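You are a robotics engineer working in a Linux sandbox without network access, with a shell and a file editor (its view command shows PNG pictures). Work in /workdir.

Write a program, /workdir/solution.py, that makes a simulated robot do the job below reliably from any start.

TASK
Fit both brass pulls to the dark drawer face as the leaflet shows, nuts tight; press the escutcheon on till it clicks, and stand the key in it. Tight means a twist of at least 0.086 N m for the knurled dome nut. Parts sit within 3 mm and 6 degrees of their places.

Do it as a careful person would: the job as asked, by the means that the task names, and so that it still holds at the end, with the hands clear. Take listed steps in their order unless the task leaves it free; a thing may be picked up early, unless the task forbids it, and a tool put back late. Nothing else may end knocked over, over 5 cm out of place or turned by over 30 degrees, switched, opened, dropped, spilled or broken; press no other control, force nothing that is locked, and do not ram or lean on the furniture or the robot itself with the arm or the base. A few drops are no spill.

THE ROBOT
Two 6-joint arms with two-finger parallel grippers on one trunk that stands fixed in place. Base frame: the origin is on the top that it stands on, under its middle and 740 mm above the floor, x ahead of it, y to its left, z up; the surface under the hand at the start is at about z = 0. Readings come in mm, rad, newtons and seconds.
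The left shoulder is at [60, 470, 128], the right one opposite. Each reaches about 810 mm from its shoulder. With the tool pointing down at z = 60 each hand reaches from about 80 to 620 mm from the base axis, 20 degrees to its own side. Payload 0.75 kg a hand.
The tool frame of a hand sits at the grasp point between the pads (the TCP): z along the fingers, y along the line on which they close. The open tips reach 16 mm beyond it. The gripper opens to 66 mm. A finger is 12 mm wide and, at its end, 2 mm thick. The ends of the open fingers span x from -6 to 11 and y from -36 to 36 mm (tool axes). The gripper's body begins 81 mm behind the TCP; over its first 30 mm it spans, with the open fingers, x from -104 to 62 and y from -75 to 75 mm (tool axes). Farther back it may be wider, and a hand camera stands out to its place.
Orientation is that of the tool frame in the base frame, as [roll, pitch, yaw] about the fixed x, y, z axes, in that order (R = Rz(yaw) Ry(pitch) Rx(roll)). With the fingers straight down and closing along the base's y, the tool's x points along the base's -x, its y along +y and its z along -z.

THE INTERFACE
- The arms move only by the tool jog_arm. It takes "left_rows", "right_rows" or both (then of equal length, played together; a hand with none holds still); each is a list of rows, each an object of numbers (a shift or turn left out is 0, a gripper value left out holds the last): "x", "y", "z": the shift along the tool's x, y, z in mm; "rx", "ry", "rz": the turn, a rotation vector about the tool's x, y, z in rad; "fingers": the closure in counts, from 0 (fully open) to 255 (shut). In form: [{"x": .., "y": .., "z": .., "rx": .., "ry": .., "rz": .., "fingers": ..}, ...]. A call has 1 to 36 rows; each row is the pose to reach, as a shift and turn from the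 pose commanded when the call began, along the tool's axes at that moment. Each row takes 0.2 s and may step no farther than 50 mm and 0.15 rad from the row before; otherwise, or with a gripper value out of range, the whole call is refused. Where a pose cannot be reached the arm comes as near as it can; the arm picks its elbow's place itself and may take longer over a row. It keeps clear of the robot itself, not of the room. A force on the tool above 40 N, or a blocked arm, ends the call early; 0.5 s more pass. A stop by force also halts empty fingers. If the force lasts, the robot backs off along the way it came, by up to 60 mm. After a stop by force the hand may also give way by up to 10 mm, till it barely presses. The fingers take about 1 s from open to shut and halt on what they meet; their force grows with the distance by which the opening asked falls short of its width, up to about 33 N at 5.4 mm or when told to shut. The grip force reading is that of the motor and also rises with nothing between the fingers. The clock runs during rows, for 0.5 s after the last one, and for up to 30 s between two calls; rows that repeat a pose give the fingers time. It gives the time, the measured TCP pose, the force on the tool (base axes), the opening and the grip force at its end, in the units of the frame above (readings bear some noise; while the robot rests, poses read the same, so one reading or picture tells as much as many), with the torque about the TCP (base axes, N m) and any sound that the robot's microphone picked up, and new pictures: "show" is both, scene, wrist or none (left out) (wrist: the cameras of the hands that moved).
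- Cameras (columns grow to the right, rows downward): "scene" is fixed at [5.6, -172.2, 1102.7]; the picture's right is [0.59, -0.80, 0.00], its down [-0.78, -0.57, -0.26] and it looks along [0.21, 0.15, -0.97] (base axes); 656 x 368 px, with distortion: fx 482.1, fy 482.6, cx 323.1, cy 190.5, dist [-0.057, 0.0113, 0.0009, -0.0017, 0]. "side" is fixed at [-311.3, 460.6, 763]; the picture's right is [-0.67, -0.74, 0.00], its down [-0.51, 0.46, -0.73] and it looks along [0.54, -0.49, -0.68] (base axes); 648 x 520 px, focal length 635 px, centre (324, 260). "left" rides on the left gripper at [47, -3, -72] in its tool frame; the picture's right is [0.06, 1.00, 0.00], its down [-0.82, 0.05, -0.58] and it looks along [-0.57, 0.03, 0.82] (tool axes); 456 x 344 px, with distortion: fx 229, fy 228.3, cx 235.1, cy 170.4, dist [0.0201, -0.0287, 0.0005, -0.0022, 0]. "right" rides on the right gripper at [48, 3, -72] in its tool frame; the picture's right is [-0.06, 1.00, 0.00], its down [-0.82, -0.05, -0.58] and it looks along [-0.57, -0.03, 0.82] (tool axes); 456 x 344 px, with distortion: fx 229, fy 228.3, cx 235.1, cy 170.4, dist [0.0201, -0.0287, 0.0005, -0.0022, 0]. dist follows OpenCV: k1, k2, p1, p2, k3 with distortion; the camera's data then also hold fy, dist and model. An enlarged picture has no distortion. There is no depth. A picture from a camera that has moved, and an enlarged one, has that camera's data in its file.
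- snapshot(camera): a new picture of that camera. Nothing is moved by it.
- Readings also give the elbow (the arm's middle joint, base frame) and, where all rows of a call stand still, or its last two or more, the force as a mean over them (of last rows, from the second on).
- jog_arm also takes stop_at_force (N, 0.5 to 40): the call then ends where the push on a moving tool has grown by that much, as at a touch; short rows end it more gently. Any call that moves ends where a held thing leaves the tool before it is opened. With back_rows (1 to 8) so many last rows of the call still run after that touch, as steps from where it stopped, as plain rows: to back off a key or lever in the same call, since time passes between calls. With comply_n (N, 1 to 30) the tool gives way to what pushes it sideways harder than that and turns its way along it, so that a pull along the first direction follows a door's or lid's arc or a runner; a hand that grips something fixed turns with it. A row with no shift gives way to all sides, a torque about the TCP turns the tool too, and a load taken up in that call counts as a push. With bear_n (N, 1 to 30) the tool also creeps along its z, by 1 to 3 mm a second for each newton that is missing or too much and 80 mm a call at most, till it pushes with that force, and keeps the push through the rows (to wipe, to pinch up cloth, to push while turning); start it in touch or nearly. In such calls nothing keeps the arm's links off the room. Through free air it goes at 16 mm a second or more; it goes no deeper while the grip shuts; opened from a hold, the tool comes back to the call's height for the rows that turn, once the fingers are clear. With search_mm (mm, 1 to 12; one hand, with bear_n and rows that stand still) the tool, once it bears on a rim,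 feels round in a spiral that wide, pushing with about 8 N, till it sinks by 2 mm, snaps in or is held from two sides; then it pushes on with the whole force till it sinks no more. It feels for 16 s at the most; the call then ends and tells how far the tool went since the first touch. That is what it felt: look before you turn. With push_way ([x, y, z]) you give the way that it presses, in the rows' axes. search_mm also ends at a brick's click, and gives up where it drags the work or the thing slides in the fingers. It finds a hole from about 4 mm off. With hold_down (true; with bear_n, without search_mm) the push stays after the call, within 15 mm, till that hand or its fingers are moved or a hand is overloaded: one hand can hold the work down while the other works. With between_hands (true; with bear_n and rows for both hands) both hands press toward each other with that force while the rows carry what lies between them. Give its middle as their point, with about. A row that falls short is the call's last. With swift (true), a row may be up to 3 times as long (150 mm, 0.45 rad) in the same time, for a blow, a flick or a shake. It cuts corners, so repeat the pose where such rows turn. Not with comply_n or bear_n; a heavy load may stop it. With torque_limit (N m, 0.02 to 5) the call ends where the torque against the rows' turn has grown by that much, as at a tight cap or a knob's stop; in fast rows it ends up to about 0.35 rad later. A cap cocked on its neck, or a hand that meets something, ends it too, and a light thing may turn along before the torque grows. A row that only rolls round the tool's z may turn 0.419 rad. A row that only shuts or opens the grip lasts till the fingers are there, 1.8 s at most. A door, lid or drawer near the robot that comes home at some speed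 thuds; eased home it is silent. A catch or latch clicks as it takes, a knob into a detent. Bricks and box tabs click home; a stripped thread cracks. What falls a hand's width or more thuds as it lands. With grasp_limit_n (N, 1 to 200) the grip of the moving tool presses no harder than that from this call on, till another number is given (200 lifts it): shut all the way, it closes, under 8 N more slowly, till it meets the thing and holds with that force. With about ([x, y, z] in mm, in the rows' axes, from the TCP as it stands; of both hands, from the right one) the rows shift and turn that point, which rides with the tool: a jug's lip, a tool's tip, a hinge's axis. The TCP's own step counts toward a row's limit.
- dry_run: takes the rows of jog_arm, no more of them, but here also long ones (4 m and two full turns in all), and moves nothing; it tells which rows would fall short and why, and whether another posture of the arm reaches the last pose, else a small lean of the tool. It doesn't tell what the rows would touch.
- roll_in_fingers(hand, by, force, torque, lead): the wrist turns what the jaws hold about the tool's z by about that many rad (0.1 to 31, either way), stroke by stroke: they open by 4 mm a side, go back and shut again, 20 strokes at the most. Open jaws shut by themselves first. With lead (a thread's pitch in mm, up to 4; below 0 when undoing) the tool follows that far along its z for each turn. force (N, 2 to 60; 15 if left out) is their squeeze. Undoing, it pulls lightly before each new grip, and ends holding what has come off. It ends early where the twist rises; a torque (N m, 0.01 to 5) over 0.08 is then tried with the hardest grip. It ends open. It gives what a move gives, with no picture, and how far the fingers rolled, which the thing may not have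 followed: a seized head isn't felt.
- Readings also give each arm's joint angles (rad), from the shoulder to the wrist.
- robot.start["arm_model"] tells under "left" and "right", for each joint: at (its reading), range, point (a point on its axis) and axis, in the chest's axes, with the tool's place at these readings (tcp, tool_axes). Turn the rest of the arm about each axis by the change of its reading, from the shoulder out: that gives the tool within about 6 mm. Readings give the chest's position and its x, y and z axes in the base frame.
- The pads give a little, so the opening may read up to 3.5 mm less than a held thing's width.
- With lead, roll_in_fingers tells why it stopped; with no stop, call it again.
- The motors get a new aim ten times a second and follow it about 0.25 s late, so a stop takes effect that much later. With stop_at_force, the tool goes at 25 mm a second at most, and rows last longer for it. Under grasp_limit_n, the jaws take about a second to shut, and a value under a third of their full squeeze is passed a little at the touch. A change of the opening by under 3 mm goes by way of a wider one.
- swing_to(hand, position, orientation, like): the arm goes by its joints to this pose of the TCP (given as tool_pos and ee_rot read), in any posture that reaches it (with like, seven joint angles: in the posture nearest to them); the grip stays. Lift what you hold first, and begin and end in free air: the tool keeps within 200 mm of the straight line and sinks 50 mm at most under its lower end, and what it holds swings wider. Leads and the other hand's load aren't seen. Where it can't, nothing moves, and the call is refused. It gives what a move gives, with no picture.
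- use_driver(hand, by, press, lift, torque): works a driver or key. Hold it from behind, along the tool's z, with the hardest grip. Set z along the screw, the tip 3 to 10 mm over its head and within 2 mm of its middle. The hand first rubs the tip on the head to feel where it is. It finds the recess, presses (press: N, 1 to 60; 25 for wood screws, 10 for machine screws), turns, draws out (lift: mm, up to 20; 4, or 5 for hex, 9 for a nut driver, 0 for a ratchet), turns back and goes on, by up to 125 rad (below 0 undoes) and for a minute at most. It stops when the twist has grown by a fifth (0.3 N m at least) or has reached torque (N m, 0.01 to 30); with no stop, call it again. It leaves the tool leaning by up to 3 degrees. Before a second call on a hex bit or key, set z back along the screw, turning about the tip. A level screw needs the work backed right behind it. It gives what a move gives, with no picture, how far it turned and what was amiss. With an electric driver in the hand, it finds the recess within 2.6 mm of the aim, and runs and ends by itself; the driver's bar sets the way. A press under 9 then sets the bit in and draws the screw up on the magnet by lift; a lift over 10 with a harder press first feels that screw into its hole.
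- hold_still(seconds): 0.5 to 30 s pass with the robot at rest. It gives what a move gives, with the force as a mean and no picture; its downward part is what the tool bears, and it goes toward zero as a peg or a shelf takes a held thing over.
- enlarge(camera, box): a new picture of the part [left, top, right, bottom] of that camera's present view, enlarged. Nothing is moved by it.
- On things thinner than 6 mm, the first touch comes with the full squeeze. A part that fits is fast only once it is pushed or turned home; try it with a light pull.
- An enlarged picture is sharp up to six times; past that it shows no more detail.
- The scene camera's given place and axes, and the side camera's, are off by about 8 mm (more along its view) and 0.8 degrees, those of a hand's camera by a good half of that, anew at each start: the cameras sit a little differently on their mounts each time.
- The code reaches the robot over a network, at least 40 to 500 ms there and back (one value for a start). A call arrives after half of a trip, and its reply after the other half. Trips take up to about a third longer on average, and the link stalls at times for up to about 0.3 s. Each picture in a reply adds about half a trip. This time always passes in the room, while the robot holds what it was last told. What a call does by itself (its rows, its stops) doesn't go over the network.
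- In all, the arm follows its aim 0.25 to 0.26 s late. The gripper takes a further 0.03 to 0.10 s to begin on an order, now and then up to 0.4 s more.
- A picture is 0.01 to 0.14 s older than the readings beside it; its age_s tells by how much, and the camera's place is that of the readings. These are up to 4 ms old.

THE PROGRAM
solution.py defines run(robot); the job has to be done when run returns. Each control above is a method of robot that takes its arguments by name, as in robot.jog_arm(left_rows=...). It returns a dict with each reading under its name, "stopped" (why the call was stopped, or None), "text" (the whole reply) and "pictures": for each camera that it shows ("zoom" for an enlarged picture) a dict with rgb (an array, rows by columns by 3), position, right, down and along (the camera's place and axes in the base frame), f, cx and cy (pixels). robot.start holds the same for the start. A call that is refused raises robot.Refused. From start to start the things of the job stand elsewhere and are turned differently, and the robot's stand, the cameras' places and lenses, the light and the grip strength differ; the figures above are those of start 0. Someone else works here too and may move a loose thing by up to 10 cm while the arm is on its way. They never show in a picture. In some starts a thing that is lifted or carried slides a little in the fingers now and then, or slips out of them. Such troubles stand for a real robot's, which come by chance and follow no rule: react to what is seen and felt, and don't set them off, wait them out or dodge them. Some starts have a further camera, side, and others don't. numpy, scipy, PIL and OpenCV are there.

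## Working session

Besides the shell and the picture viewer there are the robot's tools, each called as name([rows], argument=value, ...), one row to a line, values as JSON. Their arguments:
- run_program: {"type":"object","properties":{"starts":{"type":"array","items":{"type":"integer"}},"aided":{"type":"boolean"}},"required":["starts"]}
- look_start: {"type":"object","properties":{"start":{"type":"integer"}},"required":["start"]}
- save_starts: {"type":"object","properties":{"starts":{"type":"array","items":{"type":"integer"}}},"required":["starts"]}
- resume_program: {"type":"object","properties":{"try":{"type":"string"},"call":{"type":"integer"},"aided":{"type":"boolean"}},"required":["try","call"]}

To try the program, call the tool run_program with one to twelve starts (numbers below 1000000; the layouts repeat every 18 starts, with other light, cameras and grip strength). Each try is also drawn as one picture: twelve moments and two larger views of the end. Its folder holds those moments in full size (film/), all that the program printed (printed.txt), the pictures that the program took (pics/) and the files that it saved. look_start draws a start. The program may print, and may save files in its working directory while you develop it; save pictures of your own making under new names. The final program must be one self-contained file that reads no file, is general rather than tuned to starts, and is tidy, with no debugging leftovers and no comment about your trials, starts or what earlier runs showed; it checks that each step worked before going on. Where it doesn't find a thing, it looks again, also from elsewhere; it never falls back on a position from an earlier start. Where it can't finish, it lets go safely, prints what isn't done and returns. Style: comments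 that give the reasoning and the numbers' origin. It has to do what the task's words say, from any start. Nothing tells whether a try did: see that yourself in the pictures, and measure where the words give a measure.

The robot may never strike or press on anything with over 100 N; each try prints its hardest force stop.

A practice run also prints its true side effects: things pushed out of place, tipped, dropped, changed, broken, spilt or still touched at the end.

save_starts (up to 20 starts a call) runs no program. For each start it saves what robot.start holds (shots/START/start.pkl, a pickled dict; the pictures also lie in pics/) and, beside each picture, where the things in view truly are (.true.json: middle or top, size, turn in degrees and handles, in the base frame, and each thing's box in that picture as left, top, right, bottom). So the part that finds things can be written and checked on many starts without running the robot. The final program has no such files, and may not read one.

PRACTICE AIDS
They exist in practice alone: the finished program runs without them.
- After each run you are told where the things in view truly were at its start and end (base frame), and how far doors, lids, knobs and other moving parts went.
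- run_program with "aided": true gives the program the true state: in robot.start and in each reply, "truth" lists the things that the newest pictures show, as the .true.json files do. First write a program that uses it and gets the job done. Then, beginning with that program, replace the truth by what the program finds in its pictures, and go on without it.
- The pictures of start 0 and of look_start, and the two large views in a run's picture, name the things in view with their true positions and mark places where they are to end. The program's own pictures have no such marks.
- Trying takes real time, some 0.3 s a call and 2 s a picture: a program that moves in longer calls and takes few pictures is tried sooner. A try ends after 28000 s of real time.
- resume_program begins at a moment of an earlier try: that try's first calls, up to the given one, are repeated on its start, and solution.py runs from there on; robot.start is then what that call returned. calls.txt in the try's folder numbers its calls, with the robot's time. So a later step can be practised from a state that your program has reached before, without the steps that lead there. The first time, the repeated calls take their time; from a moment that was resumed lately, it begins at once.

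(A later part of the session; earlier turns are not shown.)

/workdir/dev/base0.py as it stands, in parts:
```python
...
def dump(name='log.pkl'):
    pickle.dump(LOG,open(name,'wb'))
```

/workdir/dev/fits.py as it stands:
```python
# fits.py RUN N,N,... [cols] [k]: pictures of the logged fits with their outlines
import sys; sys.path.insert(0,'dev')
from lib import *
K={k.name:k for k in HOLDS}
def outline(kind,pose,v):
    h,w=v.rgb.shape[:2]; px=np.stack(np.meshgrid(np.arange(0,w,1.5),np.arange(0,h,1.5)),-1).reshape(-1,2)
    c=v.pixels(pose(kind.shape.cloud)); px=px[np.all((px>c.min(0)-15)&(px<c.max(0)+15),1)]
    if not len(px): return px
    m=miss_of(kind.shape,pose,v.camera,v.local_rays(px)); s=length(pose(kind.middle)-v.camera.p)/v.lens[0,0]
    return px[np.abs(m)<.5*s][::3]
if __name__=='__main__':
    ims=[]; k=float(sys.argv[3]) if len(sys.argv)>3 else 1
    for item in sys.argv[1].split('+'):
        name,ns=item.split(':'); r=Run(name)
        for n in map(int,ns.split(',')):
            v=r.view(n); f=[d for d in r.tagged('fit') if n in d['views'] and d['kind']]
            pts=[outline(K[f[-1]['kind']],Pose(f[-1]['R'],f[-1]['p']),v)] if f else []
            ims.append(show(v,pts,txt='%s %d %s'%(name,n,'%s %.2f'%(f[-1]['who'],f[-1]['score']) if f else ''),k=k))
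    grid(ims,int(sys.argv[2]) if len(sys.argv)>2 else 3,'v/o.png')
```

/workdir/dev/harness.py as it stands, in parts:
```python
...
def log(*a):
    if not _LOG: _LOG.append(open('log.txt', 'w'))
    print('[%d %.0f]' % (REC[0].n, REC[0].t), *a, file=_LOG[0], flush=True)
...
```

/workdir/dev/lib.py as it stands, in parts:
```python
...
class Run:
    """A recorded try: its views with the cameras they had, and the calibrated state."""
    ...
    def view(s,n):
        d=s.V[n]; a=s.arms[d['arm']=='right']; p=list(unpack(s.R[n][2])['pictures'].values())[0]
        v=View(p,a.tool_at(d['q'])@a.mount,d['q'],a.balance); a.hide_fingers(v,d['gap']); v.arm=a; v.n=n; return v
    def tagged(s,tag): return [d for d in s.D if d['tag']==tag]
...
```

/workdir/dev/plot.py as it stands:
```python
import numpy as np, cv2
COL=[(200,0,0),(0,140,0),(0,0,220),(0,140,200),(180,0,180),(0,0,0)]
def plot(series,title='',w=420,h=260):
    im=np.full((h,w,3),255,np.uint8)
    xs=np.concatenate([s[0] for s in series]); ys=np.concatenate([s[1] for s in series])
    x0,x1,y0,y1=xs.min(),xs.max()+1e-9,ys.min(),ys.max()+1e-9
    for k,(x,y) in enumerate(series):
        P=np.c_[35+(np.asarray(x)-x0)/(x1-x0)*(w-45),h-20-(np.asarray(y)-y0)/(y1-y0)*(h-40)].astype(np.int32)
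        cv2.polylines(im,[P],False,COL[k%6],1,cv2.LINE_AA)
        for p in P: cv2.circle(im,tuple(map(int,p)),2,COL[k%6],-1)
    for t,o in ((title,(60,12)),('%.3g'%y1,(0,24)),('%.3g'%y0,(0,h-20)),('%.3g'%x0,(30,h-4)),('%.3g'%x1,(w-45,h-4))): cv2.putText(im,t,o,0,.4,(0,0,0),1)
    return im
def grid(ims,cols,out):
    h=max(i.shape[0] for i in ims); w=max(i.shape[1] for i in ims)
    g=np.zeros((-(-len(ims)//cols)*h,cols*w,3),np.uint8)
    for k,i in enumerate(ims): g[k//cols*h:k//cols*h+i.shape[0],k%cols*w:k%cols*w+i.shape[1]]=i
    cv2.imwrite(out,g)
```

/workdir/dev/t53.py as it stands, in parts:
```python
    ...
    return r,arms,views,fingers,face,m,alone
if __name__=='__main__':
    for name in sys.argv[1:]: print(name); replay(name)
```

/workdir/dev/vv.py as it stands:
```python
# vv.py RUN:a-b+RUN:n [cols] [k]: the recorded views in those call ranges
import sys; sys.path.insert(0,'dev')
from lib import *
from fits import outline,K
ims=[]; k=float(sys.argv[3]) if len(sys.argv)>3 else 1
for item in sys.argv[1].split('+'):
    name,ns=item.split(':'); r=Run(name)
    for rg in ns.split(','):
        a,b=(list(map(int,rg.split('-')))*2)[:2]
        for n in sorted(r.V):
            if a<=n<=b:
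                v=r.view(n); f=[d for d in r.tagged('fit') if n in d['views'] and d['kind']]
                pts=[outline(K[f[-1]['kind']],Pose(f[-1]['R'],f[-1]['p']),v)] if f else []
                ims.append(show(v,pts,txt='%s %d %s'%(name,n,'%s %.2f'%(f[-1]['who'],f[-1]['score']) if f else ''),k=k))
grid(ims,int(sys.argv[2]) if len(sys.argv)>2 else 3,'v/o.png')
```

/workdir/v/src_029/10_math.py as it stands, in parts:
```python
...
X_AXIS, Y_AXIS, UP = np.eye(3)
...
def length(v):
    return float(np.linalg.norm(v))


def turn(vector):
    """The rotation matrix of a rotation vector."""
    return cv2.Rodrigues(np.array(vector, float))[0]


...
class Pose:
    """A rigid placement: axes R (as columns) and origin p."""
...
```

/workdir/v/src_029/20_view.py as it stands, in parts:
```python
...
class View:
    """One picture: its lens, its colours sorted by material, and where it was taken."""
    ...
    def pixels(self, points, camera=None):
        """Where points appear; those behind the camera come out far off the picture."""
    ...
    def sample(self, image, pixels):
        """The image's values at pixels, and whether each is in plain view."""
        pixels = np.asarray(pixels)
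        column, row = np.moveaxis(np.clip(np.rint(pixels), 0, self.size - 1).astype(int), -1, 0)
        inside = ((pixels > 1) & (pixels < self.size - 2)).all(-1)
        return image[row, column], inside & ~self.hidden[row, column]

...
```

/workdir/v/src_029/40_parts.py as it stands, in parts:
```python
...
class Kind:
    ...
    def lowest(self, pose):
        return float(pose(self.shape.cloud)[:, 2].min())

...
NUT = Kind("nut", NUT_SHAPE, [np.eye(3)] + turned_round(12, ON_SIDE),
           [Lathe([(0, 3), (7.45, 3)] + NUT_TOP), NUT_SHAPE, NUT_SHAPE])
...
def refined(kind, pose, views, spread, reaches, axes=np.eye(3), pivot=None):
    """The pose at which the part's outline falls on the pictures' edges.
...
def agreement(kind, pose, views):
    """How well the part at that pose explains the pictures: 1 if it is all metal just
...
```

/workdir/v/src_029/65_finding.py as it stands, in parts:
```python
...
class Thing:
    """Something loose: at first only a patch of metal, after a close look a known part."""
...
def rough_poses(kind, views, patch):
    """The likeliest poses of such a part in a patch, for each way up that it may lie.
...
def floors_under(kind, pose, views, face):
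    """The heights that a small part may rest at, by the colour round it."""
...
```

```bash
cd /workdir && grep -nE "TROUBLE" runs/029_start105/log.txt | cut -c1-100; n=$(grep -m1 "does not go on" runs/029_start105/log.txt | sed 's/^\[\([0-9]*\).*/\1/'); awk -F'[][ ]' -v n=$n '$2>=n-135 && $2<=n+25' runs/029_start105/log.txt | grep -vE "roll -|CHECK|sighted" | cut -c1-120 | head -90
```

```text
418:[668 1134] TROUBLE the nut does not go on
667:[994 1797] TROUBLE the nut does not go on
[535 872]    sink 9.4 [-127.6  100.7    1.5] [-2 -6  9]
[535 872]    lower left 0.9
[544 882]  identify ['col', 'nut'] [171. -36.  10.] -> 0.84 nut [172.1 -34.3   1.1] y0 t0
[544 882]  PICK nut right [172.1 -34.3   1.1] y0 t0 tool t-0 q5 0.9
[548 890]    fit pick nut [172.3 -34.    0.7] y0 t0 0.80
[551 894]    settle in 2 [ 0.2  3.8 15.1]
[552 897]    sink 15.1 [-0.2  0.4  1.5] [1 0 3]
[553 898]    sink 3.5 [-0.2  0.  -0.7] [ 0 -2  3]
[553 898]    lower left -0.7
[554 900]    shut 13.5
[555 901]   held [-0.2 -0.  16. ] y-150 t180 gap 13.5 33.0
[555 901]  MOUNT nut right [321.  -11.4  50.5]
[558 909]    fit in_hand nut [291.8  14.6  84.4] y-175 t0 0.87
[558 909]   in hand moved [-2.4 -0.6  0.5] [-0.   0.3 -0. ] gap 13.4
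[562 915]    settle in 3 [-0.1 -0.4  2.6]
[563 916]    sink 9.6 [-0.4 -0.7 -0.8] [-1 -2  7]
[564 920]    roll 5.32 q5 2.68 T 0.14 [324.8 -17.4  53.1] gap 12.8 
[565 922]    sink -6.0 [ 3.4 -9.1  1.3] [ 1  2 -2]
[566 924]    sink -8.0 [ 3.5 -8.5  9.7] [ 4  7 -1]
[568 929]    sink 6.2 [ 1.9 -7.8  5.4] [ 0 -1  2]
[570 931]    fit in_hand nut [289.4  16.5  84.4] y-175 t0 0.88
[570 931]   in hand moved [-1.6 -0.9  1.1] [-0.   0.3 -0. ] gap 12.7
[574 937]    settle in 3 [0.7 0.6 4.4]
[575 939]    sink 11.4 [ 0.6  0.4 -1.8] [-3 -4  6]
[576 942]    roll 5.32 q5 2.69 T 0.02 [309.1  -9.7  53.2] gap 12.8 
[577 944]    sink -6.0 [-13.4  -2.6   0.4] [ 2  3 -2]
[578 946]    sink -8.0 [-13.   -2.5   7.8] [ 2  5 -2]
[580 951]    sink 4.7 [-15.6   0.8   4.2] [-3 -6  0]
[583 955]    settle in 3 [0.1 0.8 3.8]
[584 957]    sink 10.8 [ 0.   0.4 -1.8] [-2 -3  6]
[585 960]    roll 5.32 q5 2.69 T 0.10 [320.9 -18.2  51.2] gap 12.9 
[586 962]    sink -6.0 [ -2.  -11.3  -0.6] [ 4  7 -2]
[587 964]    sink -8.0 [ -2.1 -11.6   6.2] [ 2  1 -4]
[589 969]    sink 3.9 [-3.7 -7.8  5.9] [-1 -2  2]
[591 972]    settle in 2 [-0.3  0.6  4.8]
[592 973]    sink 11.8 [-0.1  0.6 -1.9] [-3 -6  5]
[593 977]    roll 5.32 q5 2.69 T 0.20 [324.9 -17.   53.4] gap 12.9 
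[594 979]    sink -6.0 [ 3.4 -8.9 -0.5] [ 1  3 -4]
[595 980]    sink -8.0 [ 3.7 -8.3  6.9] [ 3  5 -3]
[597 985]    sink 4.1 [ 1.  -5.7  5.9] [-3 -5  0]
[598 987]    settle in 1 [0.1 0.3 3.7]
[599 989]    sink 10.7 [-0.   0.3 -1.9] [-2 -4  6]
[600 992]    roll 5.32 q5 2.69 T 0.19 [325.  -18.3  51.8] gap 12.9 
[601 994]    sink -6.0 [  1.6 -10.7  -2.8] [ 1  1 -3]
[602 996]    sink -8.0 [  1.9 -10.    5.9] [ 3  6 -1]
[604 1000]    sink 1.2 [-0.9 -7.1  4.1] [-4 -7  0]
[607 1005]    settle in 3 [0.3 0.5 4.3]
[608 1007]    sink 11.3 [-0.3 -0.5 -1.8] [-4 -7  7]
[609 1010]    roll 5.32 q5 2.69 T 0.13 [324.9 -17.4  53. ] gap 12.9 
[610 1012]    sink -6.0 [  3.2 -10.6   1.8] [ 3  7 -2]
[611 1014]    sink -8.0 [  3.3 -10.9   8.6] [ 1  2 -4]
[613 1019]    sink 6.6 [ 0.9 -8.   3.8] [-4 -7 -1]
[615 1021]    fit in_hand nut [291.5  16.5  84.8] y-176 t0 0.88
[615 1021]   in hand moved [-0.5 -0.1  0.6] [-0.   0.2 -0. ] gap 12.9
[617 1024]    settle in 1 [0.6 0.4 3.5]
[618 1026]    sink 10.5 [ 0.2  0.2 -2.6] [-2 -3  6]
[619 1029]    roll 5.32 q5 2.69 T 0.15 [325.1 -18.4  52.2] gap 12.9 
[620 1031]    sink -6.0 [  2.5 -11.9  -2.4] [ 2  3 -3]
[621 1033]    sink -8.0 [  2.1 -12.2   3.3] [ 0  2 -4]
[623 1038]    sink 0.9 [ 0.5 -7.9  6.5] [-1 -2  1]
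[625 1040]    settle in 2 [ 0.5 -0.1  3.7]
[626 1042]    sink 10.7 [ 0.2 -0.  -2.6] [-3 -6  4]
[627 1046]    roll 5.32 q5 2.69 T 0.07 [309.3 -17.4  54. ] gap 12.8 
[628 1048]    sink -6.0 [-15.2 -10.9  -1.2] [-1  0 -4]
[629 1049]    sink -8.0 [-15.  -10.8   7. ] [ 2  5 -3]
[631 1054]    sink 3.5 [-17.9  -7.4   6.3] [-2 -3  1]
[633 1057]    settle in 2 [0.7 0.4 3.6]
[634 1059]    sink 10.6 [ 0.5  0.8 -2.7] [-3 -6  5]
[635 1063]    roll 5.31 q5 2.69 T 0.16 [325.1 -17.9  52. ] gap 12.9 
[636 1064]    sink -6.0 [ 4.8 -9.5 -1.1] [ 4  6 -1]
[637 1066]    sink -8.0 [ 5.  -9.   4.7] [ 0  0 -4]
[639 1071]    sink 3.5 [ 3.  -4.   4.1] [-4 -7  0]
[641 1074]    settle in 2 [0.3 0.9 3.1]
[642 1076]    sink 10.1 [ 0.8  1.2 -3.4] [-2 -2  4]
[643 1079]    roll 5.32 q5 2.69 T 0.22 [325.  -18.5  51. ] gap 12.9 
[644 1081]    sink -6.0 [  1.9 -14.   -5.2] [ 0  0 -4]
[645 1083]    sink -8.0 [  2.5 -13.5   1.6] [ 2  5 -2]
[647 1088]    sink -2.3 [-0.  -9.1  5.4] [ 5  8 -1]
[648 1089]    settle in 1 [0.3 0.6 2.8]
[649 1091]    sink 9.8 [ 0.1  0.6 -2.5] [-3 -5  4]
[650 1094]    roll 5.32 q5 2.69 T 0.14 [325.1 -16.6  53.6] gap 12.9 
[651 1096]    sink -6.0 [ 2.6 -8.4 -0.8] [ 2  3 -4]
[652 1098]    sink -8.0 [ 2.7 -8.4  6.7] [ 2  5 -2]
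[654 1103]    sink 3.2 [-0.5 -5.   5. ] [-5 -7 -1]
[655 1104]    settle in 1 [-0.1  0.3  3.4]
[656 1106]    sink 10.4 [-0.4  0.1 -2.9] [-3 -6  1]
[657 1110]    roll 5.33 q5 2.69 T 0.22 [324.9 -18.9  50.9] gap 12.9 
[658 1111]    sink -6.0 [  0.5 -13.9  -4.8] [ 0  0 -4]
[659 1113]    sink -8.0 [  0.7 -13.9   0.8] [ 0  1 -5]
[661 1118]    sink -1.6 [-0.9 -8.   6.7] [ 6 10  0]
```

```bash
cd /workdir && grep -E "^.[0-9 ]*. face" runs/029_start105/log.txt; awk -F'[][ ]' '$2>=330' runs/029_start105/log.txt | grep -E "MOUNT|PICK|PUT|DONE|TROUBLE|in hand|roll 5.3" | awk '{ if ($0 ~ /roll 5.3/) { if (c++<2 || 1) printf "%s%s %s %s;", $9,$10,$11,$12 } else {print "\n" $0} }' | grep -v '^$' | cut -c1-330 | head -90
```

```text
[104 149] face [315.9  55.6  36. ] y-89 t0 cpu 12
[331 518] DONE collar t=518
[349 544]  PICK collar right [ 153.9 -126.9   -0.1] y-0 t0 tool t-0 q5 0.4
[360 563]  PUT collar right [180.8   5.1   0.6] y-54 t0 tool t-0
[366 573]  PICK collar left [180.8   1.4   0. ] y-54 t0 tool t-0 q5 0.2
[375 591]  MOUNT collar left [318.7 122.6  38. ]
[377 595]   in hand moved [0.3 0.  0.4] [-0.   0.1 -0. ] gap 16.6
[389 612] DONE collar t=612
[401 627]  PICK collar left [242.7 -20.   -0.3] y-0 t0 tool t-0 q5 -1.2
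[410 647]  MOUNT collar left [317.5 198.6  38. ]
[412 652]   in hand moved [-0.2  0.   0.7] [-0.   0.5  0. ] gap 15.9
[426 672] DONE collar t=672
[426 672]  PICK nut right [ 331.  -393.3   -0.7] y-0 t0 tool t-0 q5 0.4
[439 692]  MOUNT nut right [322.2 -87.3  50.5]
[442 700]   in hand moved [ 2.4  0.1 -3.7] [ 0.  -0.1  0. ] gap 12.8
[322.-88.4 54.9] gap;[322.1-87.5 52.8] gap;[322.-87.8 53. ];[322.3-87.1 52.6] gap;[322.3-87.9 54.3] gap;[322.3-87.3 53. ];[322.-87.9 52.3] gap;[326.5-90.9 54.5] gap;
[522 847] DONE nut t=847
[522 847]  PICK nut right [ 300.6 -141.8    6.8] y-172 t90 tool t14 q5 -0.9
[532 865]  PUT nut right [172.9 -36.6   6. ] y-177 t90 tool t14
[544 882]  PICK nut right [172.1 -34.3   1.1] y0 t0 tool t-0 q5 0.9
[555 901]  MOUNT nut right [321.  -11.4  50.5]
[558 909]   in hand moved [-2.4 -0.6  0.5] [-0.   0.3 -0. ] gap 13.4
[324.8-17.4 53.1] gap;
[570 931]   in hand moved [-1.6 -0.9  1.1] [-0.   0.3 -0. ] gap 12.7
[309.1-9.7 53.2] gap;[320.9-18.2 51.2] gap;[324.9-17. 53.4] gap;[325.-18.3 51.8] gap;[324.9-17.4 53. ];
[615 1021]   in hand moved [-0.5 -0.1  0.6] [-0.   0.2 -0. ] gap 12.9
[325.1-18.4 52.2] gap;[309.3-17.4 54. ];[325.1-17.9 52. ];[325.-18.5 51. ];[325.1-16.6 53.6] gap;[324.9-18.9 50.9] gap;[325.1-16.2 54. ];
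[668 1134] TROUBLE the nut does not go on
[671 1137]  PUT nut right [219.9   0.    0.1] y-16 t1 tool t-0
[678 1156]  PICK nut left [391.1 132.4  -0.7] y-0 t0 tool t-0 q5 2.3
[688 1176]  MOUNT nut left [318.7 122.6  50.5]
[691 1186]   in hand moved [-1.6  0.3  0.6] [-0.1  0.1 -0. ] gap 12.8
[767 1342] DONE nut t=1342
[767 1342]  PICK nut right [231.5 -87.6  -1. ] y0 t0 tool t-0 q5 1.2
[777 1363]  MOUNT nut right [321.  -11.4  50.5]
[780 1371]   in hand moved [-0.6 -0.3 -0.4] [-0.1  0.1  0. ] gap 13.8
[321.1-10.8 54.6] gap;[321.-11.5 54.2] gap;[320.8-11.4 53.2] gap;[320.8-11.5 52.2] gap;[321.1-11. 53.7] gap;[320.8-10.5 52.3] gap;[320.9-12.1 52. ];[321.-11.7 53.6] gap;
[864 1527] DONE nut t=1527
[870 1536]  PICK nut left [217.1  -1.5   0.8] y-0 t0 tool t-0 q5 -0.2
[880 1557]  MOUNT nut left [317.5 198.6  50.5]
[883 1565]   in hand moved [-1.3 -1.2 -1.1] [-0.2  0.3  0. ] gap 12.5
[894 1586]   in hand moved [-0.   1.2 -1.2] [-0.   0.4  0. ] gap 12.5
[934 1671]   in hand moved [ 0.2  0.2 -0.8] [-0.   0.5  0. ] gap 12.5
[994 1797] TROUBLE the nut does not go on
[997 1800]  PUT nut left [197.4   2.6   3.7] y25 t1 tool t-0
[1009 1822]  PICK nut left [201.5  -2.4   6.7] y-127 t90 tool t26 q5 -1.1
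[1017 1839]  PUT nut left [206.5  75.4   3.4] y154 t24 tool t40
[1029 1858]  PICK nut left [205.1  73.1  -1.7] y-0 t0 tool t-0 q5 -0.2
[1039 1874]  MOUNT nut left [317.5 198.6  50.5]
[1042 1882]   in hand moved [0.  0.2 0.3] [-0.   0.2 -0. ] gap 13.2
[1119 2037] DONE nut t=2037
[1119 2037]  PICK escutcheon right [ 283.6 -225.2   14.7] y-119 t15 tool t12 q5 1.2
[1130 2059]  PUT escutcheon right [202.5 -13.5  -0.7] y68 t3 tool t-0
[1137 2075]  PICK escutcheon left [202.9 -14.9   0. ] y68 t0 tool t-0 q5 -2.5
[1148 2101]  MOUNT escutcheon left [327.9  55.8  36. ]
[1151 2110]   in hand moved [-0.3  0.1 -0.5] [0.3 0.  0.3] gap 36.1
[1162 2124] DONE escutcheon t=2124
[1171 2139]  PICK key right [ 369.8 -299.5   10.8] y-89 t1 tool t21 q5 -1.5
[1181 2157]  MOUNT key right [327.9  55.8  18. ]
[1183 2163]   in hand moved [-2.  -0.7 -0.1] [ 1.2 -2.7  0.5] gap 24.9
[1198 2185] DONE key t=2185
```

```bash
cd /workdir && python dev/vv.py 029_start105:526,541-548,558,866-874,883,1026-1033,1042 4 0.7; grep -E "identify" runs/029_start105/log.txt | grep -E "nut \[" | cut -c1-120
```

```text
[255 390]  identify ['col', 'nut'] [ 330. -393.   10.] -> 0.95 nut [ 331.  -393.3   -0.7] y-0 t0
[337 523]  identify ['col', 'nut'] [ 299. -137.   10.] -> 0.92 nut [ 300.6 -141.8    6.8] y-172 t90
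[343 534]  identify ['col', 'nut'] [390. 134.  10.] -> 0.91 nut [391.1 132.4  -0.7] y-0 t0
[396 622]  identify ['col', 'nut'] [231. -89.  10.] -> 0.96 nut [231.5 -87.6  -1. ] y0 t0
[544 882]  identify ['col', 'nut'] [171. -36.  10.] -> 0.84 nut [172.1 -34.3   1.1] y0 t0
[870 1536]  identify ['col', 'nut'] [218.  -2.  10.] -> 0.83 nut [217.1  -1.5   0.8] y-0 t0
[1009 1822]  identify ['col', 'nut'] [197.   1.  10.] -> 0.91 nut [201.5  -2.4   6.7] y-127 t90
[1029 1858]  identify ['col', 'nut'] [203.  73.  10.] -> 0.92 nut [205.1  73.1  -1.7] y-0 t0
```

View /workdir/v/o.png

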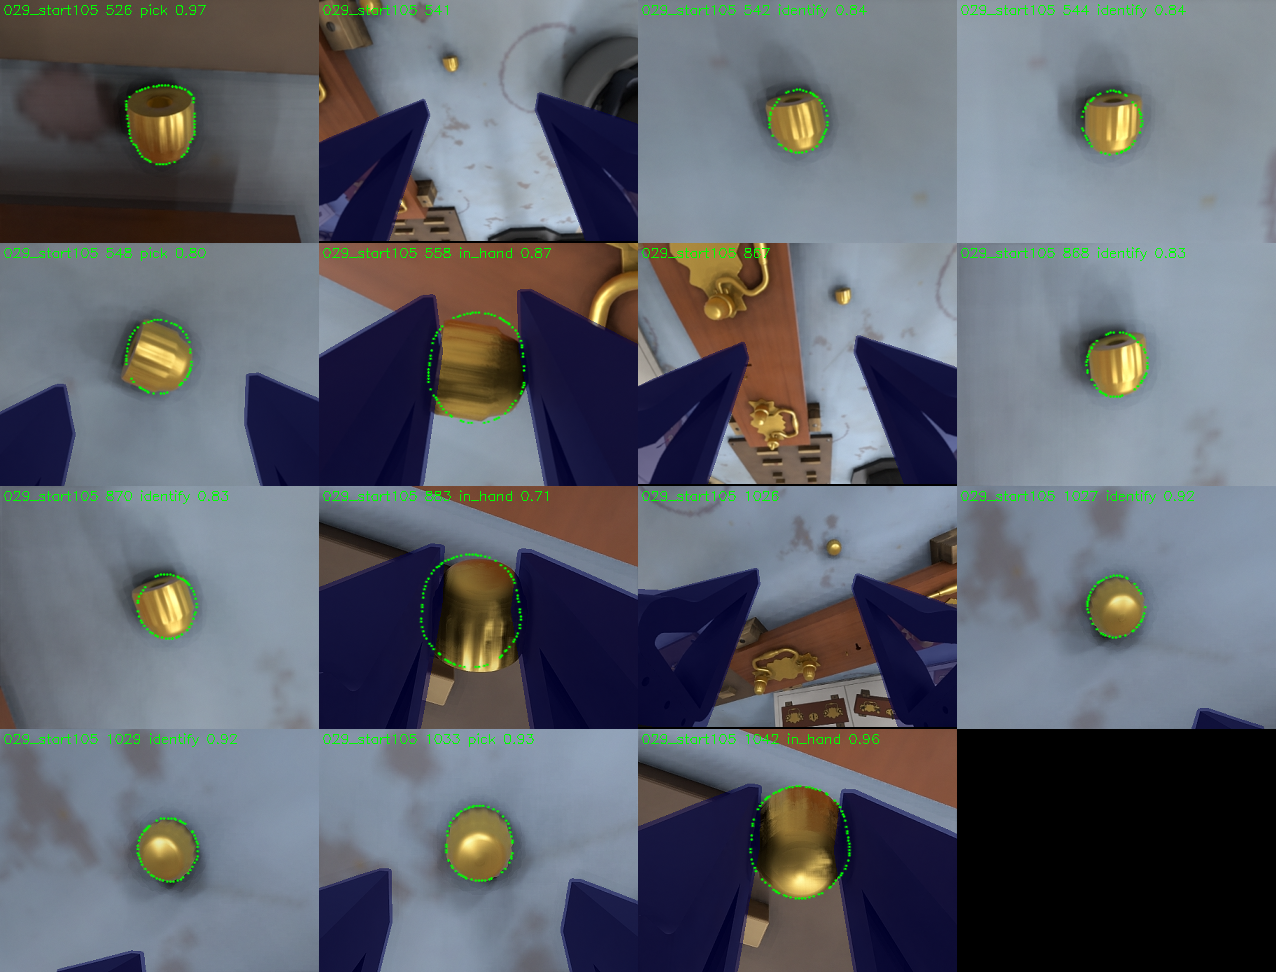

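```bash
cd /workdir && sed -n 80,170p src/40_parts.py; sed -n 60,185p src/65_finding.py
```

```text
# Origin: on the underside, in the round of the keyhole.
ESCUTCHEON = Kind("escutcheon", Sheet(mirrored([
    (0, 24), (3.3, 22), (5.3, 16.8), (6.3, 16.3), (7.3, 16.7), (9.7, 19.2), (10.5, 19.2),
    (11.2, 18.6), (12.7, 13), (16.3, 11.3), (17.7, 11.3), (22.6, 14.7), (23.6, 14.3), (22.5, 5),
    (25, 0), (22, -5), (22.2, -11.6), (21.4, -12.3), (17.1, -10.8), (14.7, -15.9), (13.8, -16.3),
    (9.6, -12.6), (7, -17.4), (6.1, -17.8), (2.8, -15.8), (0, -20)]),
    [ring(16, 0, 1.7), ring(-16, 0, 1.7), ring(0, 0, 3.3), rectangle(-1.7, 1.7, -10.6, 0)], 1.6),
    turned_round(48))

# Origin: between the pivot ends, on the wire's axis. Half of it, as (x, y, radius):
HALF_BAIL = [(31.5, 0, 2), (25, 0, 2), (22.2, -1.2, 2), (21, -4, 2), (21, -9, 2), (22.5, -12, 2),
             (29.5, -18.5, 2), (31.5, -21.5, 2), (32, -24.5, 2), (31.3, -27.5, 2), (28, -33.5, 2),
             (25, -36.7, 2), (21, -38, 2), (14.5, -38, 2), (12.5, -38, 2.8), (11, -38, 2.6),
             (6, -38, 3.6), (4, -38, 4), (0, -38, 4)]
BAIL = Kind("bail", Wire(*([(side * x, y, 0, r) for x, y, r in HALF_BAIL] for side in (-1, 1))),
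            turned_round(36))

# Origin: in the middle of the underside. The collar stands on its narrow neck.
COLLAR_TOP = [(9, 11.7), (8.2, 12.5), (0, 12.5)]
COLLAR_SHAPE = Lathe([(0, 0), (4.3, 0), (4.3, 5.3), (9, 5.3)] + COLLAR_TOP)
COLLAR = Kind("collar", COLLAR_SHAPE,
              [np.eye(3), ON_HEAD] + turned_round(8, ON_SIDE) + turned_round(8, ON_NECK_AND_RIM),
              [Lathe([(0, 11.3), (9, 11.3)] + COLLAR_TOP), COLLAR_SHAPE,
               Lathe([(0, 5.3), (9, 5.3), (9, 5.9), (0, 5.9)])])
NUT_TOP = [(7.45, 7.6), (6.5, 9), (5.9, 11.2), (4.2, 13), (1.8, 13.9), (0, 14.1)]
NUT_SHAPE = Lathe([(0, 0), (7.45, 0)] + NUT_TOP)
NUT = Kind("nut", NUT_SHAPE, [np.eye(3)] + turned_round(12, ON_SIDE),
           [Lathe([(0, 3), (7.45, 3)] + NUT_TOP), NUT_SHAPE, NUT_SHAPE])

# Origin: at the shank's foot. The oval bow and the bit lie in the y-z plane.
BOW_MIDDLE = 49.0
BOW = [(0, 10.8 * np.sin(a), BOW_MIDDLE + 8.65 * np.cos(a), 2.0) for a in np.linspace(0, 2 * np.pi, 41)]
SHANK = Lathe([(0, 0), (2.5, 0), (2.5, 20), (2.5, 37.3), (3.3, 37.9), (3.3, 40), (0, 40)])
BIT = Sheet(rectangle(-9.9, -2.2, -9.7, 0), [], 2.0), Pose(turn(Y_AXIS * np.pi / 2), (-1, 0, 0))
KEY_SHAPE = Joined((Wire(BOW), Pose()), (SHANK, Pose()), BIT)
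KEY = Kind("key", KEY_SHAPE, turned_round(24)[:12], [Wire(BOW, [(0, 0, 40, 2.2), (0, 0, 38.9, 3.3)])] * 3, "steel")
WHOLE_KEY = Kind("key", KEY_SHAPE, [], metal="dim")     # as it shows against a plain ground
# The hole for shank and bit in the top of the key's block, which is 17 mm above the key's foot.
KEYWAY = Figure(mirrored([(0, 3.8), (3.8, 3.8), (3.8, -3.8), (1.8, -3.8), (1.8, -10.3), (0, -10.3)]))
ABOUT_FACE = level(0, 0, 0, np.pi)
FLAT = PLATE, BAIL, ESCUTCHEON


# ---------------------------------------------------------------- fitting parts to pictures

def refined(kind, pose, views, spread, reaches, axes=np.eye(3), pivot=None):
    """The pose at which the part's outline falls on the pictures' edges.

    spread is how far it may shift (mm) and turn (rad) along the given axes, about its
    middle or the pivot; reaches lists, round by round, how far off edges are sought."""
    pivot = kind.middle if pivot is None else pivot

    def moved(x):
        R = turn(axes @ x[3:]) @ pose.R
        return Pose(R, pose(pivot) + axes @ x[:3] - R @ pivot)

    def misfit(x):
        trial = moved(x)
        return np.concatenate([kind.outline_miss(trial, view.camera, rays) for view, rays in sights])

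    x = np.zeros(6)
    for within in reaches:
        sights = [(view, edges_near(kind, moved(x), view, within)) for view in views]
        x, _ = robust_fit(misfit, x, spread, [within / 2, within / 4, within / 8], np.zeros(6))
    return moved(x)


def edges_near(kind, pose, view, within, most=150):
    """Rays to the edges of metal that pass near the part's outline."""
    rays = view.local_rays(view.edges(kind.metal))
    offset = view.camera.inverse()(pose(kind.middle))
    rays = rays[np.linalg.norm(np.cross(rays, offset), axis=1) < kind.size / 2 + within]
    return thinned(rays[np.abs(kind.outline_miss(pose, view.camera, rays)) < within], most)


def agreement(kind, pose, views):
    """How well the part at that pose explains the pictures: 1 if it is all metal just
    inside its outline and none just outside, 0 if there is no telling the two apart."""
    scores = []
    for view in views:
        corners = view.pixels(pose(kind.shape.cloud))
        low, high = corners.min(0), corners.max(0)
        low, high = low - 0.12 * (high - low).max(), high + 0.12 * (high - low).max()
        pixels = np.stack(np.meshgrid(*np.linspace(low, high, 90).T), -1).reshape(-1, 2)
        metal, plain = view.sample(view.mask(kind.metal), pixels)
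        whole, shine = kind.misses(pose, view.camera, view.local_rays(pixels))
        inside, outside = plain & (shine < -0.2) & (shine > -1.6), plain & (whole > 0.3) & (whole < 1.7)
        if min(inside.sum(), outside.sum()) > 20:
            scores.append(metal[inside].mean() - metal[outside].mean())
    return float(np.mean(scores)) if scores else 0.0
        border = grown(view.hidden, 3)
        border[:3] = border[-3:] = border[:, :3] = border[:, -3:] = True
        for metal, height, patch in metal_patches(view):
            if room.at(room.board, view.ground([patch.mean(0)], FACE_HEIGHT))[0]:
                height += FACE_HEIGHT - 4
            thing = Thing(metal, view.ground(patch, height))
            steepness = -unit(thing.place - view.camera.p)[2]
            if (steepness > 0.55 and 8 < thing.size < 230 and room.at(room.open, thing.place)
                    and room.in_sight(view.camera.p, thing.place, room.fixed)):
                found.append((steepness - border[patch[:, 1], patch[:, 0]].any(), thing))
    things = []
    for _, thing in sorted(found, key=lambda item: -item[0]):
        if not any(other.covers(thing) for other in things):
            things.append(thing)
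    return things


def rough_poses(kind, views, patch):
    """The likeliest poses of such a part in a patch, for each way up that it may lie.

    The pictures are laid on level planes, where they coincide at the part's own
    height, and its silhouettes are slid over them."""
    cell, silhouettes = kind.silhouettes
    place, slack = patch.place, int(max(25, (patch.size - kind.size) / 2 + 12) / cell)
    steps = np.arange(-slack - len(silhouettes[0]) // 2, slack + len(silhouettes[0]) // 2 + 1) * cell
    plane = np.stack(np.meshgrid(steps + place[0], steps + place[1], [0.0], indexing="ij"), -1)[:, :, 0]
    best = [(-1.0, None)] * len(silhouettes)
    for height in np.arange(max(place[2] - 15, 2), place[2] + 18, 4):
        shown = [view.sample(view.mask(kind.metal), view.pixels(plane + UP * height)) for view in views]
        seen = sum(plain for _, plain in shown)
        laid = np.float32(sum((metal - 0.5) * plain for metal, plain in shown) / np.maximum(seen, 1))
        for n, (axes, silhouette) in enumerate(zip(kind.attitudes, silhouettes)):
            _, match, _, (column, row) = cv2.minMaxLoc(cv2.matchTemplate(laid, silhouette, cv2.TM_CCORR))
            if match > best[n][0]:
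                middle = np.r_[place[:2] + (np.array([row, column]) - slack) * cell, height]
                best[n] = match, Pose(axes, middle - axes @ middle_of(kind.shine(axes[2])))
    best.sort(key=lambda item: -item[0])
    poses = [pose for match, pose in best if match > max(0.6 * best[0][0], 0.2)]
    return sum(([pose for pose in poses if abs(pose.tilt - tilt) < 0.1][:3]
                for tilt in {round(pose.tilt, 2) for pose in poses}), [])


def floors_under(kind, pose, views, face):
    """The heights that a small part may rest at, by the colour round it."""
    if np.all(np.abs(face.inverse()(pose.p)[:2]) < FACE_HALF) and pose.p[2] > 25:
        return [FACE_HEIGHT]
    around = pose(kind.middle) + np.c_[ring(0, 0, kind.size / 2 + 3), np.full(24, -6)]
    shown = [view.sample(view.brown, view.pixels(around)) for view in views]
    brown = np.concatenate([value[plain] for value, plain in shown] + [[0.5]]).mean()
    return [0.0] * bool(brown < 0.75) + [TRAY_HEIGHT, REST_HEIGHT] * bool(brown > 0.25)


def identify(kinds, views, patch, face):
    """(score, kind, pose) for the part in a patch; the score is that of agreement()."""
    def rated(kind, pose):
        if not kind.round:
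            lean = 0.06 if kind is KEY else 0.2
            pose = refined(kind, pose, views, [4, 4, 4, lean, lean, 0.2], [5, 3, 2, 1, 0.7])
            return agreement(kind, pose, views), kind, pose
        # Round parts lie square, but may have any heading.
        pose = refined(kind, pose, views, [3, 3, 3, 0.02, 0.02, 0.3], [3, 1.5, 0.8])
        # From above, a collar on its head differs only in being 5 mm lower.
        afloat = np.abs(kind.lowest(pose) - np.array(floors_under(kind, pose, views, face))).min()
        doubt = 0.05 * max(afloat - 1.5, 0) + 0.08 * (0.3 < pose.tilt < 1.2)     # leaning is rare
        return agreement(kind, pose, views) - doubt, kind, pose

    found = [rated(kind, pose) for kind in kinds for pose in rough_poses(kind, views, patch)]
    score, kind, pose = max(found, key=lambda item: item[0], default=(0.0, None, None))
    if kind in FLAT and score < 0.85:
        # One that leans on a tray's edge is too far from level for the fit to get there.
        middle = pose(kind.middle)
        leaning = [turn(np.r_[way, 0]) @ turn(UP * pose.yaw) for way in ring(0, 0, 0.4, 6)]
        found += [rated(kind, Pose(axes, middle - axes @ kind.middle)) for axes in leaning]
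    return max(found, key=lambda item: item[0], default=(0.0, None, None))


def shows_lugs(pose, views):
    """Whether a plate lies face up. Along its length the light changes abruptly at the
    lugs, by about a fifth; on the plain back it changes by under a twentieth."""
    patch = np.moveaxis(np.mgrid[-3.5:4:0.5, -2:2.5:0.5, 0:1], 0, -1)
    shown = [view.sample(view.light, view.pixels(pose(patch + lug))) for view, lug in product(views, LUGS)]
    changes = [np.abs(light[4:] - 2 * light[2:-2] + light[:-4]).mean() / light.mean()
               for light, plain in shown if plain.all()]
    return not changes or np.median(changes) > 0.08


def shows_keyway(pose, views):
    """How well the dark hole in the block's top suits a key that stands so.

    The key leans in it, so the hole may be 3 mm from where the bow puts it."""
    x, y = np.mgrid[-10:10.1:0.5, -16:16.1:0.5]
    pattern = np.float32(np.clip(-KEYWAY(x, y), -0.5, 0.5) * (KEYWAY(x, y) < 2.5))[6:-6, 6:-6]
    darkness = np.zeros(x.shape, np.float32)
    for view in views:
        pixels = view.pixels(pose(np.stack([x, y, np.full(x.shape, 17.0)], -1)))
        light, plain = view.sample(view.light, pixels)
        plain &= miss_of(KEY.shining[0], pose, view.camera, view.local_rays(pixels)).reshape(x.shape) > 1
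        darkness += plain * np.clip(3 - 4 * light / np.median(light), -1, 1)
    return cv2.matchTemplate(darkness, pattern, cv2.TM_CCORR).max()


def oriented(kind, pose, views):
    """Settles what the outline leaves open: a plate's face, and the side of the key's bit."""
    if kind is KEY:
        return max(pose, pose @ ABOUT_FACE, key=lambda either: shows_keyway(either, views))
    return pose @ OVER if kind is PLATE and not shows_lugs(pose, views) else pose


def in_hand(kind, pose, view, axes, pivot):
    """(score, pose) of a held part that is about at that pose; axes are the tool's.

    The pads fix it across their faces, but it may slide and turn between them."""
    if kind is not KEY:
        turning = [0.01, 0.03, 0.001] if kind.round else [0.02, 0.04, 0.05]
        pose = refined(kind, pose, [view], [2.5, 1, 1.5] + turning, [4, 2, 1, 0.7], axes, pivot)
        return agreement(kind, pose, [view]), pose
    # Held by two points of its bow, the key swings easily and may have gone far.
    # Its bit is now in plain view, which has the last word on which side that is.
    fits = []
    for swing, either in product((-0.24, -0.12, 0, 0.12, 0.24), (pose, pose @ ABOUT_FACE)):
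        R = turn(axes[:, 1] * swing) @ either.R
        fit = Pose(R, pose(pivot) - R @ pivot)
        for reaches in ([5, 3, 2], [2, 1, 0.7]):
            fit = refined(WHOLE_KEY, fit, [view], [2, 0.7, 1.5, 0.06, 0.1, 0.08], reaches, axes, pivot)
        fits.append((agreement(WHOLE_KEY, fit, [view]), fit))
    return max(fits, key=lambda item: item[0])
```

```bash
cd /workdir && cat > dev/t68.py <<'EOF'
# collect nut identifications (small crops) from the recorded runs
from lib import *
out=[]
for f in sorted(glob.glob('/workdir/runs/02[4589]_start*/data.pkl')):
    name=f.split('/')[-2]
    if not os.path.exists(f.replace('data','rec')): continue
    try: r=Run(name); r.arms
    except Exception as e: print(name,'skip'); continue
    for d in r.tagged('fit'):
        if d['who']=='identify' and d['kind']=='nut' and d['score']>0.6:
            try: V=[r.view(n) for n in d['views']]
            except Exception: continue
            out.append(dict(name=name,n=d['n'],R=d['R'],p=d['p'],score=d['score'],face=(r.face.R,r.face.p),
                 views=[dict(pic=dict(r.R[v.n][2]['pictures']['zoom']),cam=(v.camera.R,v.camera.p),balance=v.balance,hidden=np.packbits(v.hidden)) for v in V]))
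    del r
pickle.dump(out,open('/workdir/v/nuts.pkl','wb')); print(len(out),sum(Pose(d['R']).tilt>1 for d in out))
EOF
timeout 560 python dev/t68.py; ls -la v/nuts.pkl
```

```text
024_start23 skip
024_start27 skip
024_start31 skip
024_start33 skip
192 11
-rw-r--r-- 1 agent agent 74270004 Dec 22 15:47 v/nuts.pkl
```

```bash
cd /workdir && cat > dev/t69.py <<'EOF'
from lib import *
def load(d):
    V=[]
    for v in d['views']:
        p=dict(v['pic'],rgb=cv2.imdecode(v['pic']['rgb'],1)); w=View(p,Pose(*v['cam']),None,v['balance'])
        w.hidden=np.unpackbits(v['hidden'])[:w.hidden.size].reshape(w.hidden.shape)>0; V.append(w)
    return V
def crop(v,pose,half=14):
    c=v.pixels(pose(NUT.middle)); s=v.lens[0,0]/length(pose(NUT.middle)-v.camera.p)*half
    M=np.array([[32/s,0,32-c[0]*32/s],[0,32/s,32-c[1]*32/s]])
    return cv2.warpAffine(v.rgb,M,(64,64),flags=cv2.INTER_AREA)[:,:,::-1].copy()
D=pickle.load(open('/workdir/v/nuts.pkl','rb'))
if __name__=='__main__':
    ims=[]
    for i,d in enumerate(D):
        V=load(d); pose=Pose(d['R'],d['p']); im=crop(V[0],pose)
        cv2.putText(im,'%d'%i,(0,8),0,.3,(0,255,0) if pose.tilt<1 else (0,0,255),1); cv2.putText(im,'%.0f'%(100*d['score']),(48,62),0,.3,(255,255,255),1); ims.append(im)
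    ims+= [0*ims[0]]*(-len(ims)%20)
    cv2.imwrite('/workdir/v/o.png',np.vstack([np.hstack(ims[i:i+20]) for i in range(0,len(ims),20)]))
EOF
python dev/t69.py
```

```text
(no output)
```

View /workdir/v/o.png

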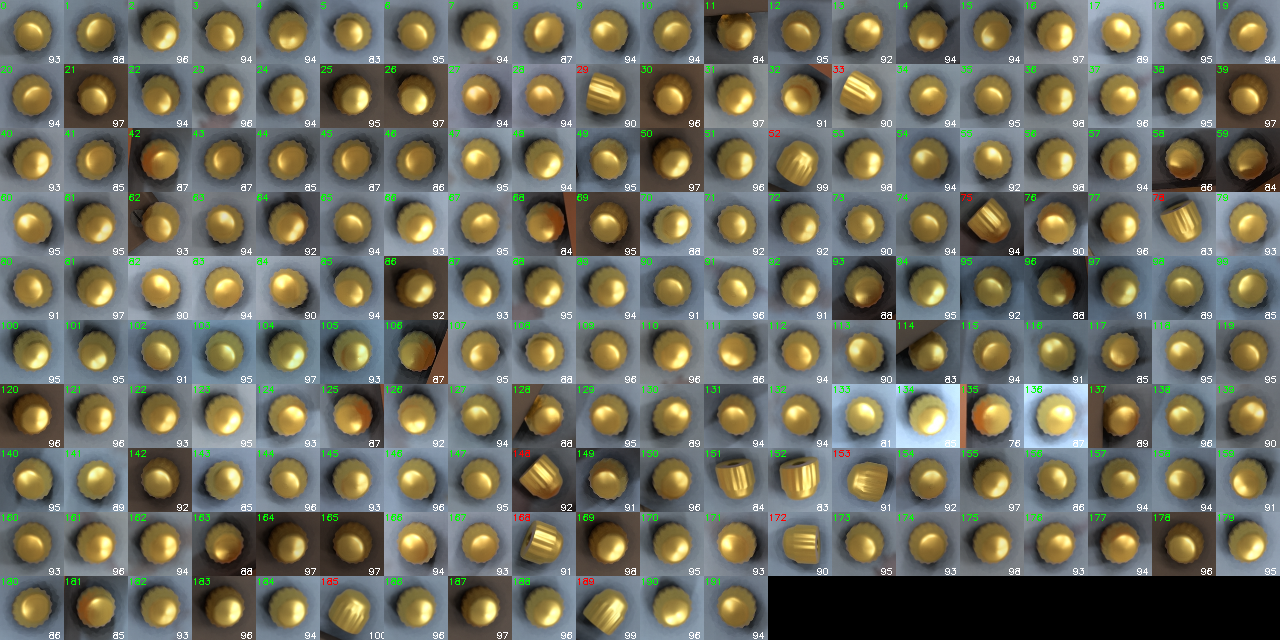

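```bash
cd /workdir && cat > dev/t70.py <<'EOF'
from t69 import *
side={29,33,52,75,78,148,151,152,153,168,172,185,189}
def streaks(pose,views,a=3.0,b=4.0,k=3):
    out=[]
    u,w=np.mgrid[-a:a+.01:0.5,-b:b+.01:0.25]
    for view in views:
        best=[]
        for ang in np.arange(18)*np.pi/18:
            axes=view.camera.R@turn(UP*ang)
            px=view.pixels(pose(NUT.middle)+np.stack([u,w,0*u],-1)@axes.T)
            light,plain=view.sample(view.light,px); p=np.log(light).mean(0)
            best.append(np.abs(p[2*k:]-2*p[k:-k]+p[:-2*k]).mean())
        out.append((max(best),max(best)-np.median(best),max(best)/np.median(best)))
    return np.array(out)
if __name__=='__main__':
  VV=[load(d) for d in D]
  for V in VV:
    for v in V: v.light; v.rgb=None
  for a,b,k in((3,4,3),(3,4,2),(2,4,2),(3,5,2),(2,4,1),(3,5,1)):
    F=np.array([streaks(Pose(d['R'],d['p']),V,a,b,k).mean(0) for d,V in zip(D,VV)]); s=np.array([i in side for i in range(len(D))])
    for j in range(3): print(a,b,k,j,'side',np.sort(F[s,j])[:5]*100,'up',np.sort(F[~s,j])[-5:]*100,np.arange(len(D))[~s][np.argsort(F[~s,j])[-3:]])
EOF
cd dev && timeout 560 python t70.py
```

```text
3 4 3 0 side [14.47 14.83 14.88 19.58 20.26] up [7.19 7.22 7.8  8.25 8.56] [ 38  76 149]
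3 4 3 1 side [10.36 10.7  10.72 16.34 17.31] up [3.25 3.3  3.32 3.67 3.67] [ 20 149  76]
3 4 3 2 side [443.06 451.19 454.13 680.85 738.81] up [205.42 205.8  207.36 207.38 215.52] [64 41 85]
3 4 2 0 side [ 7.88  8.02  8.43 11.55 11.61] up [4.11 4.17 4.19 4.29 4.48] [ 76 140 149]
3 4 2 1 side [5.59 5.78 6.09 9.57 9.91] up [1.94 1.96 1.97 2.16 2.3 ] [149  49 140]
3 4 2 2 side [428.96 442.29 455.56 595.59 634.87] up [209.22 211.5  216.23 217.27 241.72] [105 140  71]
2 4 2 0 side [ 8.73  8.95  9.73 11.57 12.58] up [4.71 4.72 4.97 5.06 5.58] [ 76  38 149]
2 4 2 1 side [ 5.95  6.24  6.93  9.31 10.12] up [2.23 2.29 2.39 2.42 2.67] [ 38 140 149]
2 4 2 2 side [370.69 381.73 412.83 502.28 534.37] up [209.07 213.71 217.72 219.68 229.95] [ 59 105  41]
3 5 2 0 side [ 7.47  7.51  7.93 10.34 10.84] up [4.24 4.24 4.3  4.47 4.47] [131  69 149]
3 5 2 1 side [5.11 5.23 5.59 8.62 8.95] up [1.79 1.82 1.85 1.88 1.9 ] [131  49  69]
3 5 2 2 side [358.42 376.52 386.52 562.71 574.63] up [189.28 191.11 191.87 194.36 198.04] [43 71 45]
2 4 1 0 side [2.65 2.74 3.12 3.7  3.92] up [2.25 2.25 2.27 2.39 2.54] [164 149  69]
2 4 1 1 side [1.39 1.52 1.86 2.33 2.62] up [1.21 1.23 1.26 1.29 1.43] [183 164  69]
2 4 1 2 side [214.32 229.97 254.32 271.2  271.32] up [248.63 260.11 260.4  269.03 275.82] [180   8  41]
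3 5 1 0 side [2.31 2.4  2.65 3.27 3.73] up [2.13 2.16 2.17 2.17 2.36] [ 21 164  69]
3 5 1 1 side [1.33 1.41 1.61 2.18 2.68] up [1.2  1.23 1.24 1.25 1.35] [164  25  69]
3 5 1 2 side [249.92 252.9  274.31 312.5  322.05] up [251.19 253.42 256.11 258.69 268.84] [ 43 184  62]
```

```bash
cd /workdir && cat > dev/t71.py <<'EOF'
from t70 import *
for i in sorted(side)+[11,135,133,5,59,68,128,137,114]:
    d=D[i]; V=load(d); pose=Pose(d['R'],d['p']); c=pose(NUT.middle); c[2]=10
    patch=Thing.__new__(Thing); patch.place=c; patch.size=18; face=Pose(*d['face']); out=[]
    for p in rough_poses(NUT,V,patch):
        p=refined(NUT,p,V,[3,3,3,.02,.02,.3],[3,1.5,.8]); fl=NUT.lowest(p)-np.array(floors_under(NUT,p,V,face))
        out.append('t%.0f y%.0f %.2f z%.1f'%(p.tilt*57.3,p.yaw*57.3,agreement(NUT,p,V),fl[np.abs(fl).argmin()]))
    print(i,i in side,' | '.join(out))
EOF
cd dev && timeout 560 python t71.py
```

```text
29 True t0 y0 0.84 z0.1 | t89 y159 0.92 z-1.9 | t90 y-93 0.76 z-2.3 | t90 y59 0.75 z-1.3
33 True t1 y-0 0.83 z3.0 | t89 y148 0.90 z0.1 | t91 y-113 0.76 z1.8 | t91 y38 0.77 z2.1
52 True t1 y-0 0.89 z1.0 | t89 y-98 0.99 z-1.6 | t91 y5 0.77 z-2.9 | t90 y154 0.79 z1.8
75 True t0 y0 0.82 z0.8 | t90 y-173 0.94 z-0.5 | t89 y86 0.69 z-0.1 | t89 y-65 0.78 z-3.8
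78 True t0 y-0 0.83 z1.9 | t90 y92 0.73 z-0.9 | t89 y-162 0.83 z0.1 | t91 y-60 0.71 z-2.6
148 True t0 y0 0.81 z0.7 | t90 y-172 0.92 z-0.7 | t89 y84 0.68 z-0.0 | t89 y-64 0.75 z-4.1
151 True t0 y-0 0.84 z1.0 | t89 y-176 0.83 z-0.4 | t91 y-67 0.73 z-3.0 | t90 y92 0.73 z-0.7
152 True t0 y0 0.83 z0.7 | t89 y-169 0.81 z-0.5 | t90 y88 0.72 z-1.6 | t90 y-64 0.72 z-3.0
153 True t0 y-0 0.83 z2.6 | t90 y-127 0.91 z-0.7 | t90 y-27 0.76 z1.0 | t90 y126 0.70 z1.5
168 True t0 y-0 0.84 z0.4 | t89 y159 0.92 z-1.7 | t90 y-91 0.75 z-1.9 | t90 y59 0.78 z-1.0
172 True t0 y-0 0.83 z2.8 | t89 y-7 0.90 z-0.2 | t90 y92 0.77 z1.5 | t90 y-114 0.69 z2.0
185 True t0 y0 0.89 z3.2 | t90 y-99 1.00 z-0.3 | t91 y6 0.70 z2.1 | t90 y155 0.79 z3.3
189 True t0 y-0 0.90 z3.3 | t89 y-98 0.99 z-0.4 | t90 y-2 0.68 z1.6 | t90 y154 0.79 z2.9
11 False t0 y-0 0.83 z-0.7 | t89 y-179 0.71 z-2.2 | t90 y-80 0.74 z-3.6 | t90 y82 0.73 z-3.6
135 False t0 y0 0.76 z-0.6 | t91 y-177 0.60 z-3.4 | t90 y64 0.62 z-3.9 | t90 y94 0.61 z-3.5
133 False t0 y-0 0.84 z-2.1 | t90 y-88 0.70 z-3.6 | t90 y31 0.65 z-4.1 | t90 y1 0.65 z-4.7
5 False t0 y-0 0.83 z-0.9 | t90 y-1 0.70 z-2.6 | t90 y87 0.65 z-2.9 | t90 y177 0.69 z-2.5
59 False t0 y-0 0.84 z-0.2 | t91 y49 0.60 z-3.4 | t90 y150 0.61 z-2.3 | t91 y91 0.63 z-3.0
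68 False t0 y-0 0.85 z-0.8 | t91 y-0 0.67 z-3.6 | t90 y95 0.69 z-4.4 | t90 y120 0.64 z-1.6
128 False t0 y-0 0.88 z-0.5 | t90 y-174 0.67 z-2.4 | t90 y32 0.70 z-2.5 | t90 y-80 0.69 z-2.4
137 False t0 y-0 0.89 z-0.6 | t89 y-180 0.72 z-2.8 | t91 y-84 0.71 z-2.9 | t90 y1 0.71 z-2.8
114 False t0 y0 0.84 z-0.5 | t90 y175 0.65 z-1.7 | t90 y65 0.68 z-2.3 | t90 y86 0.68 z-1.7
```

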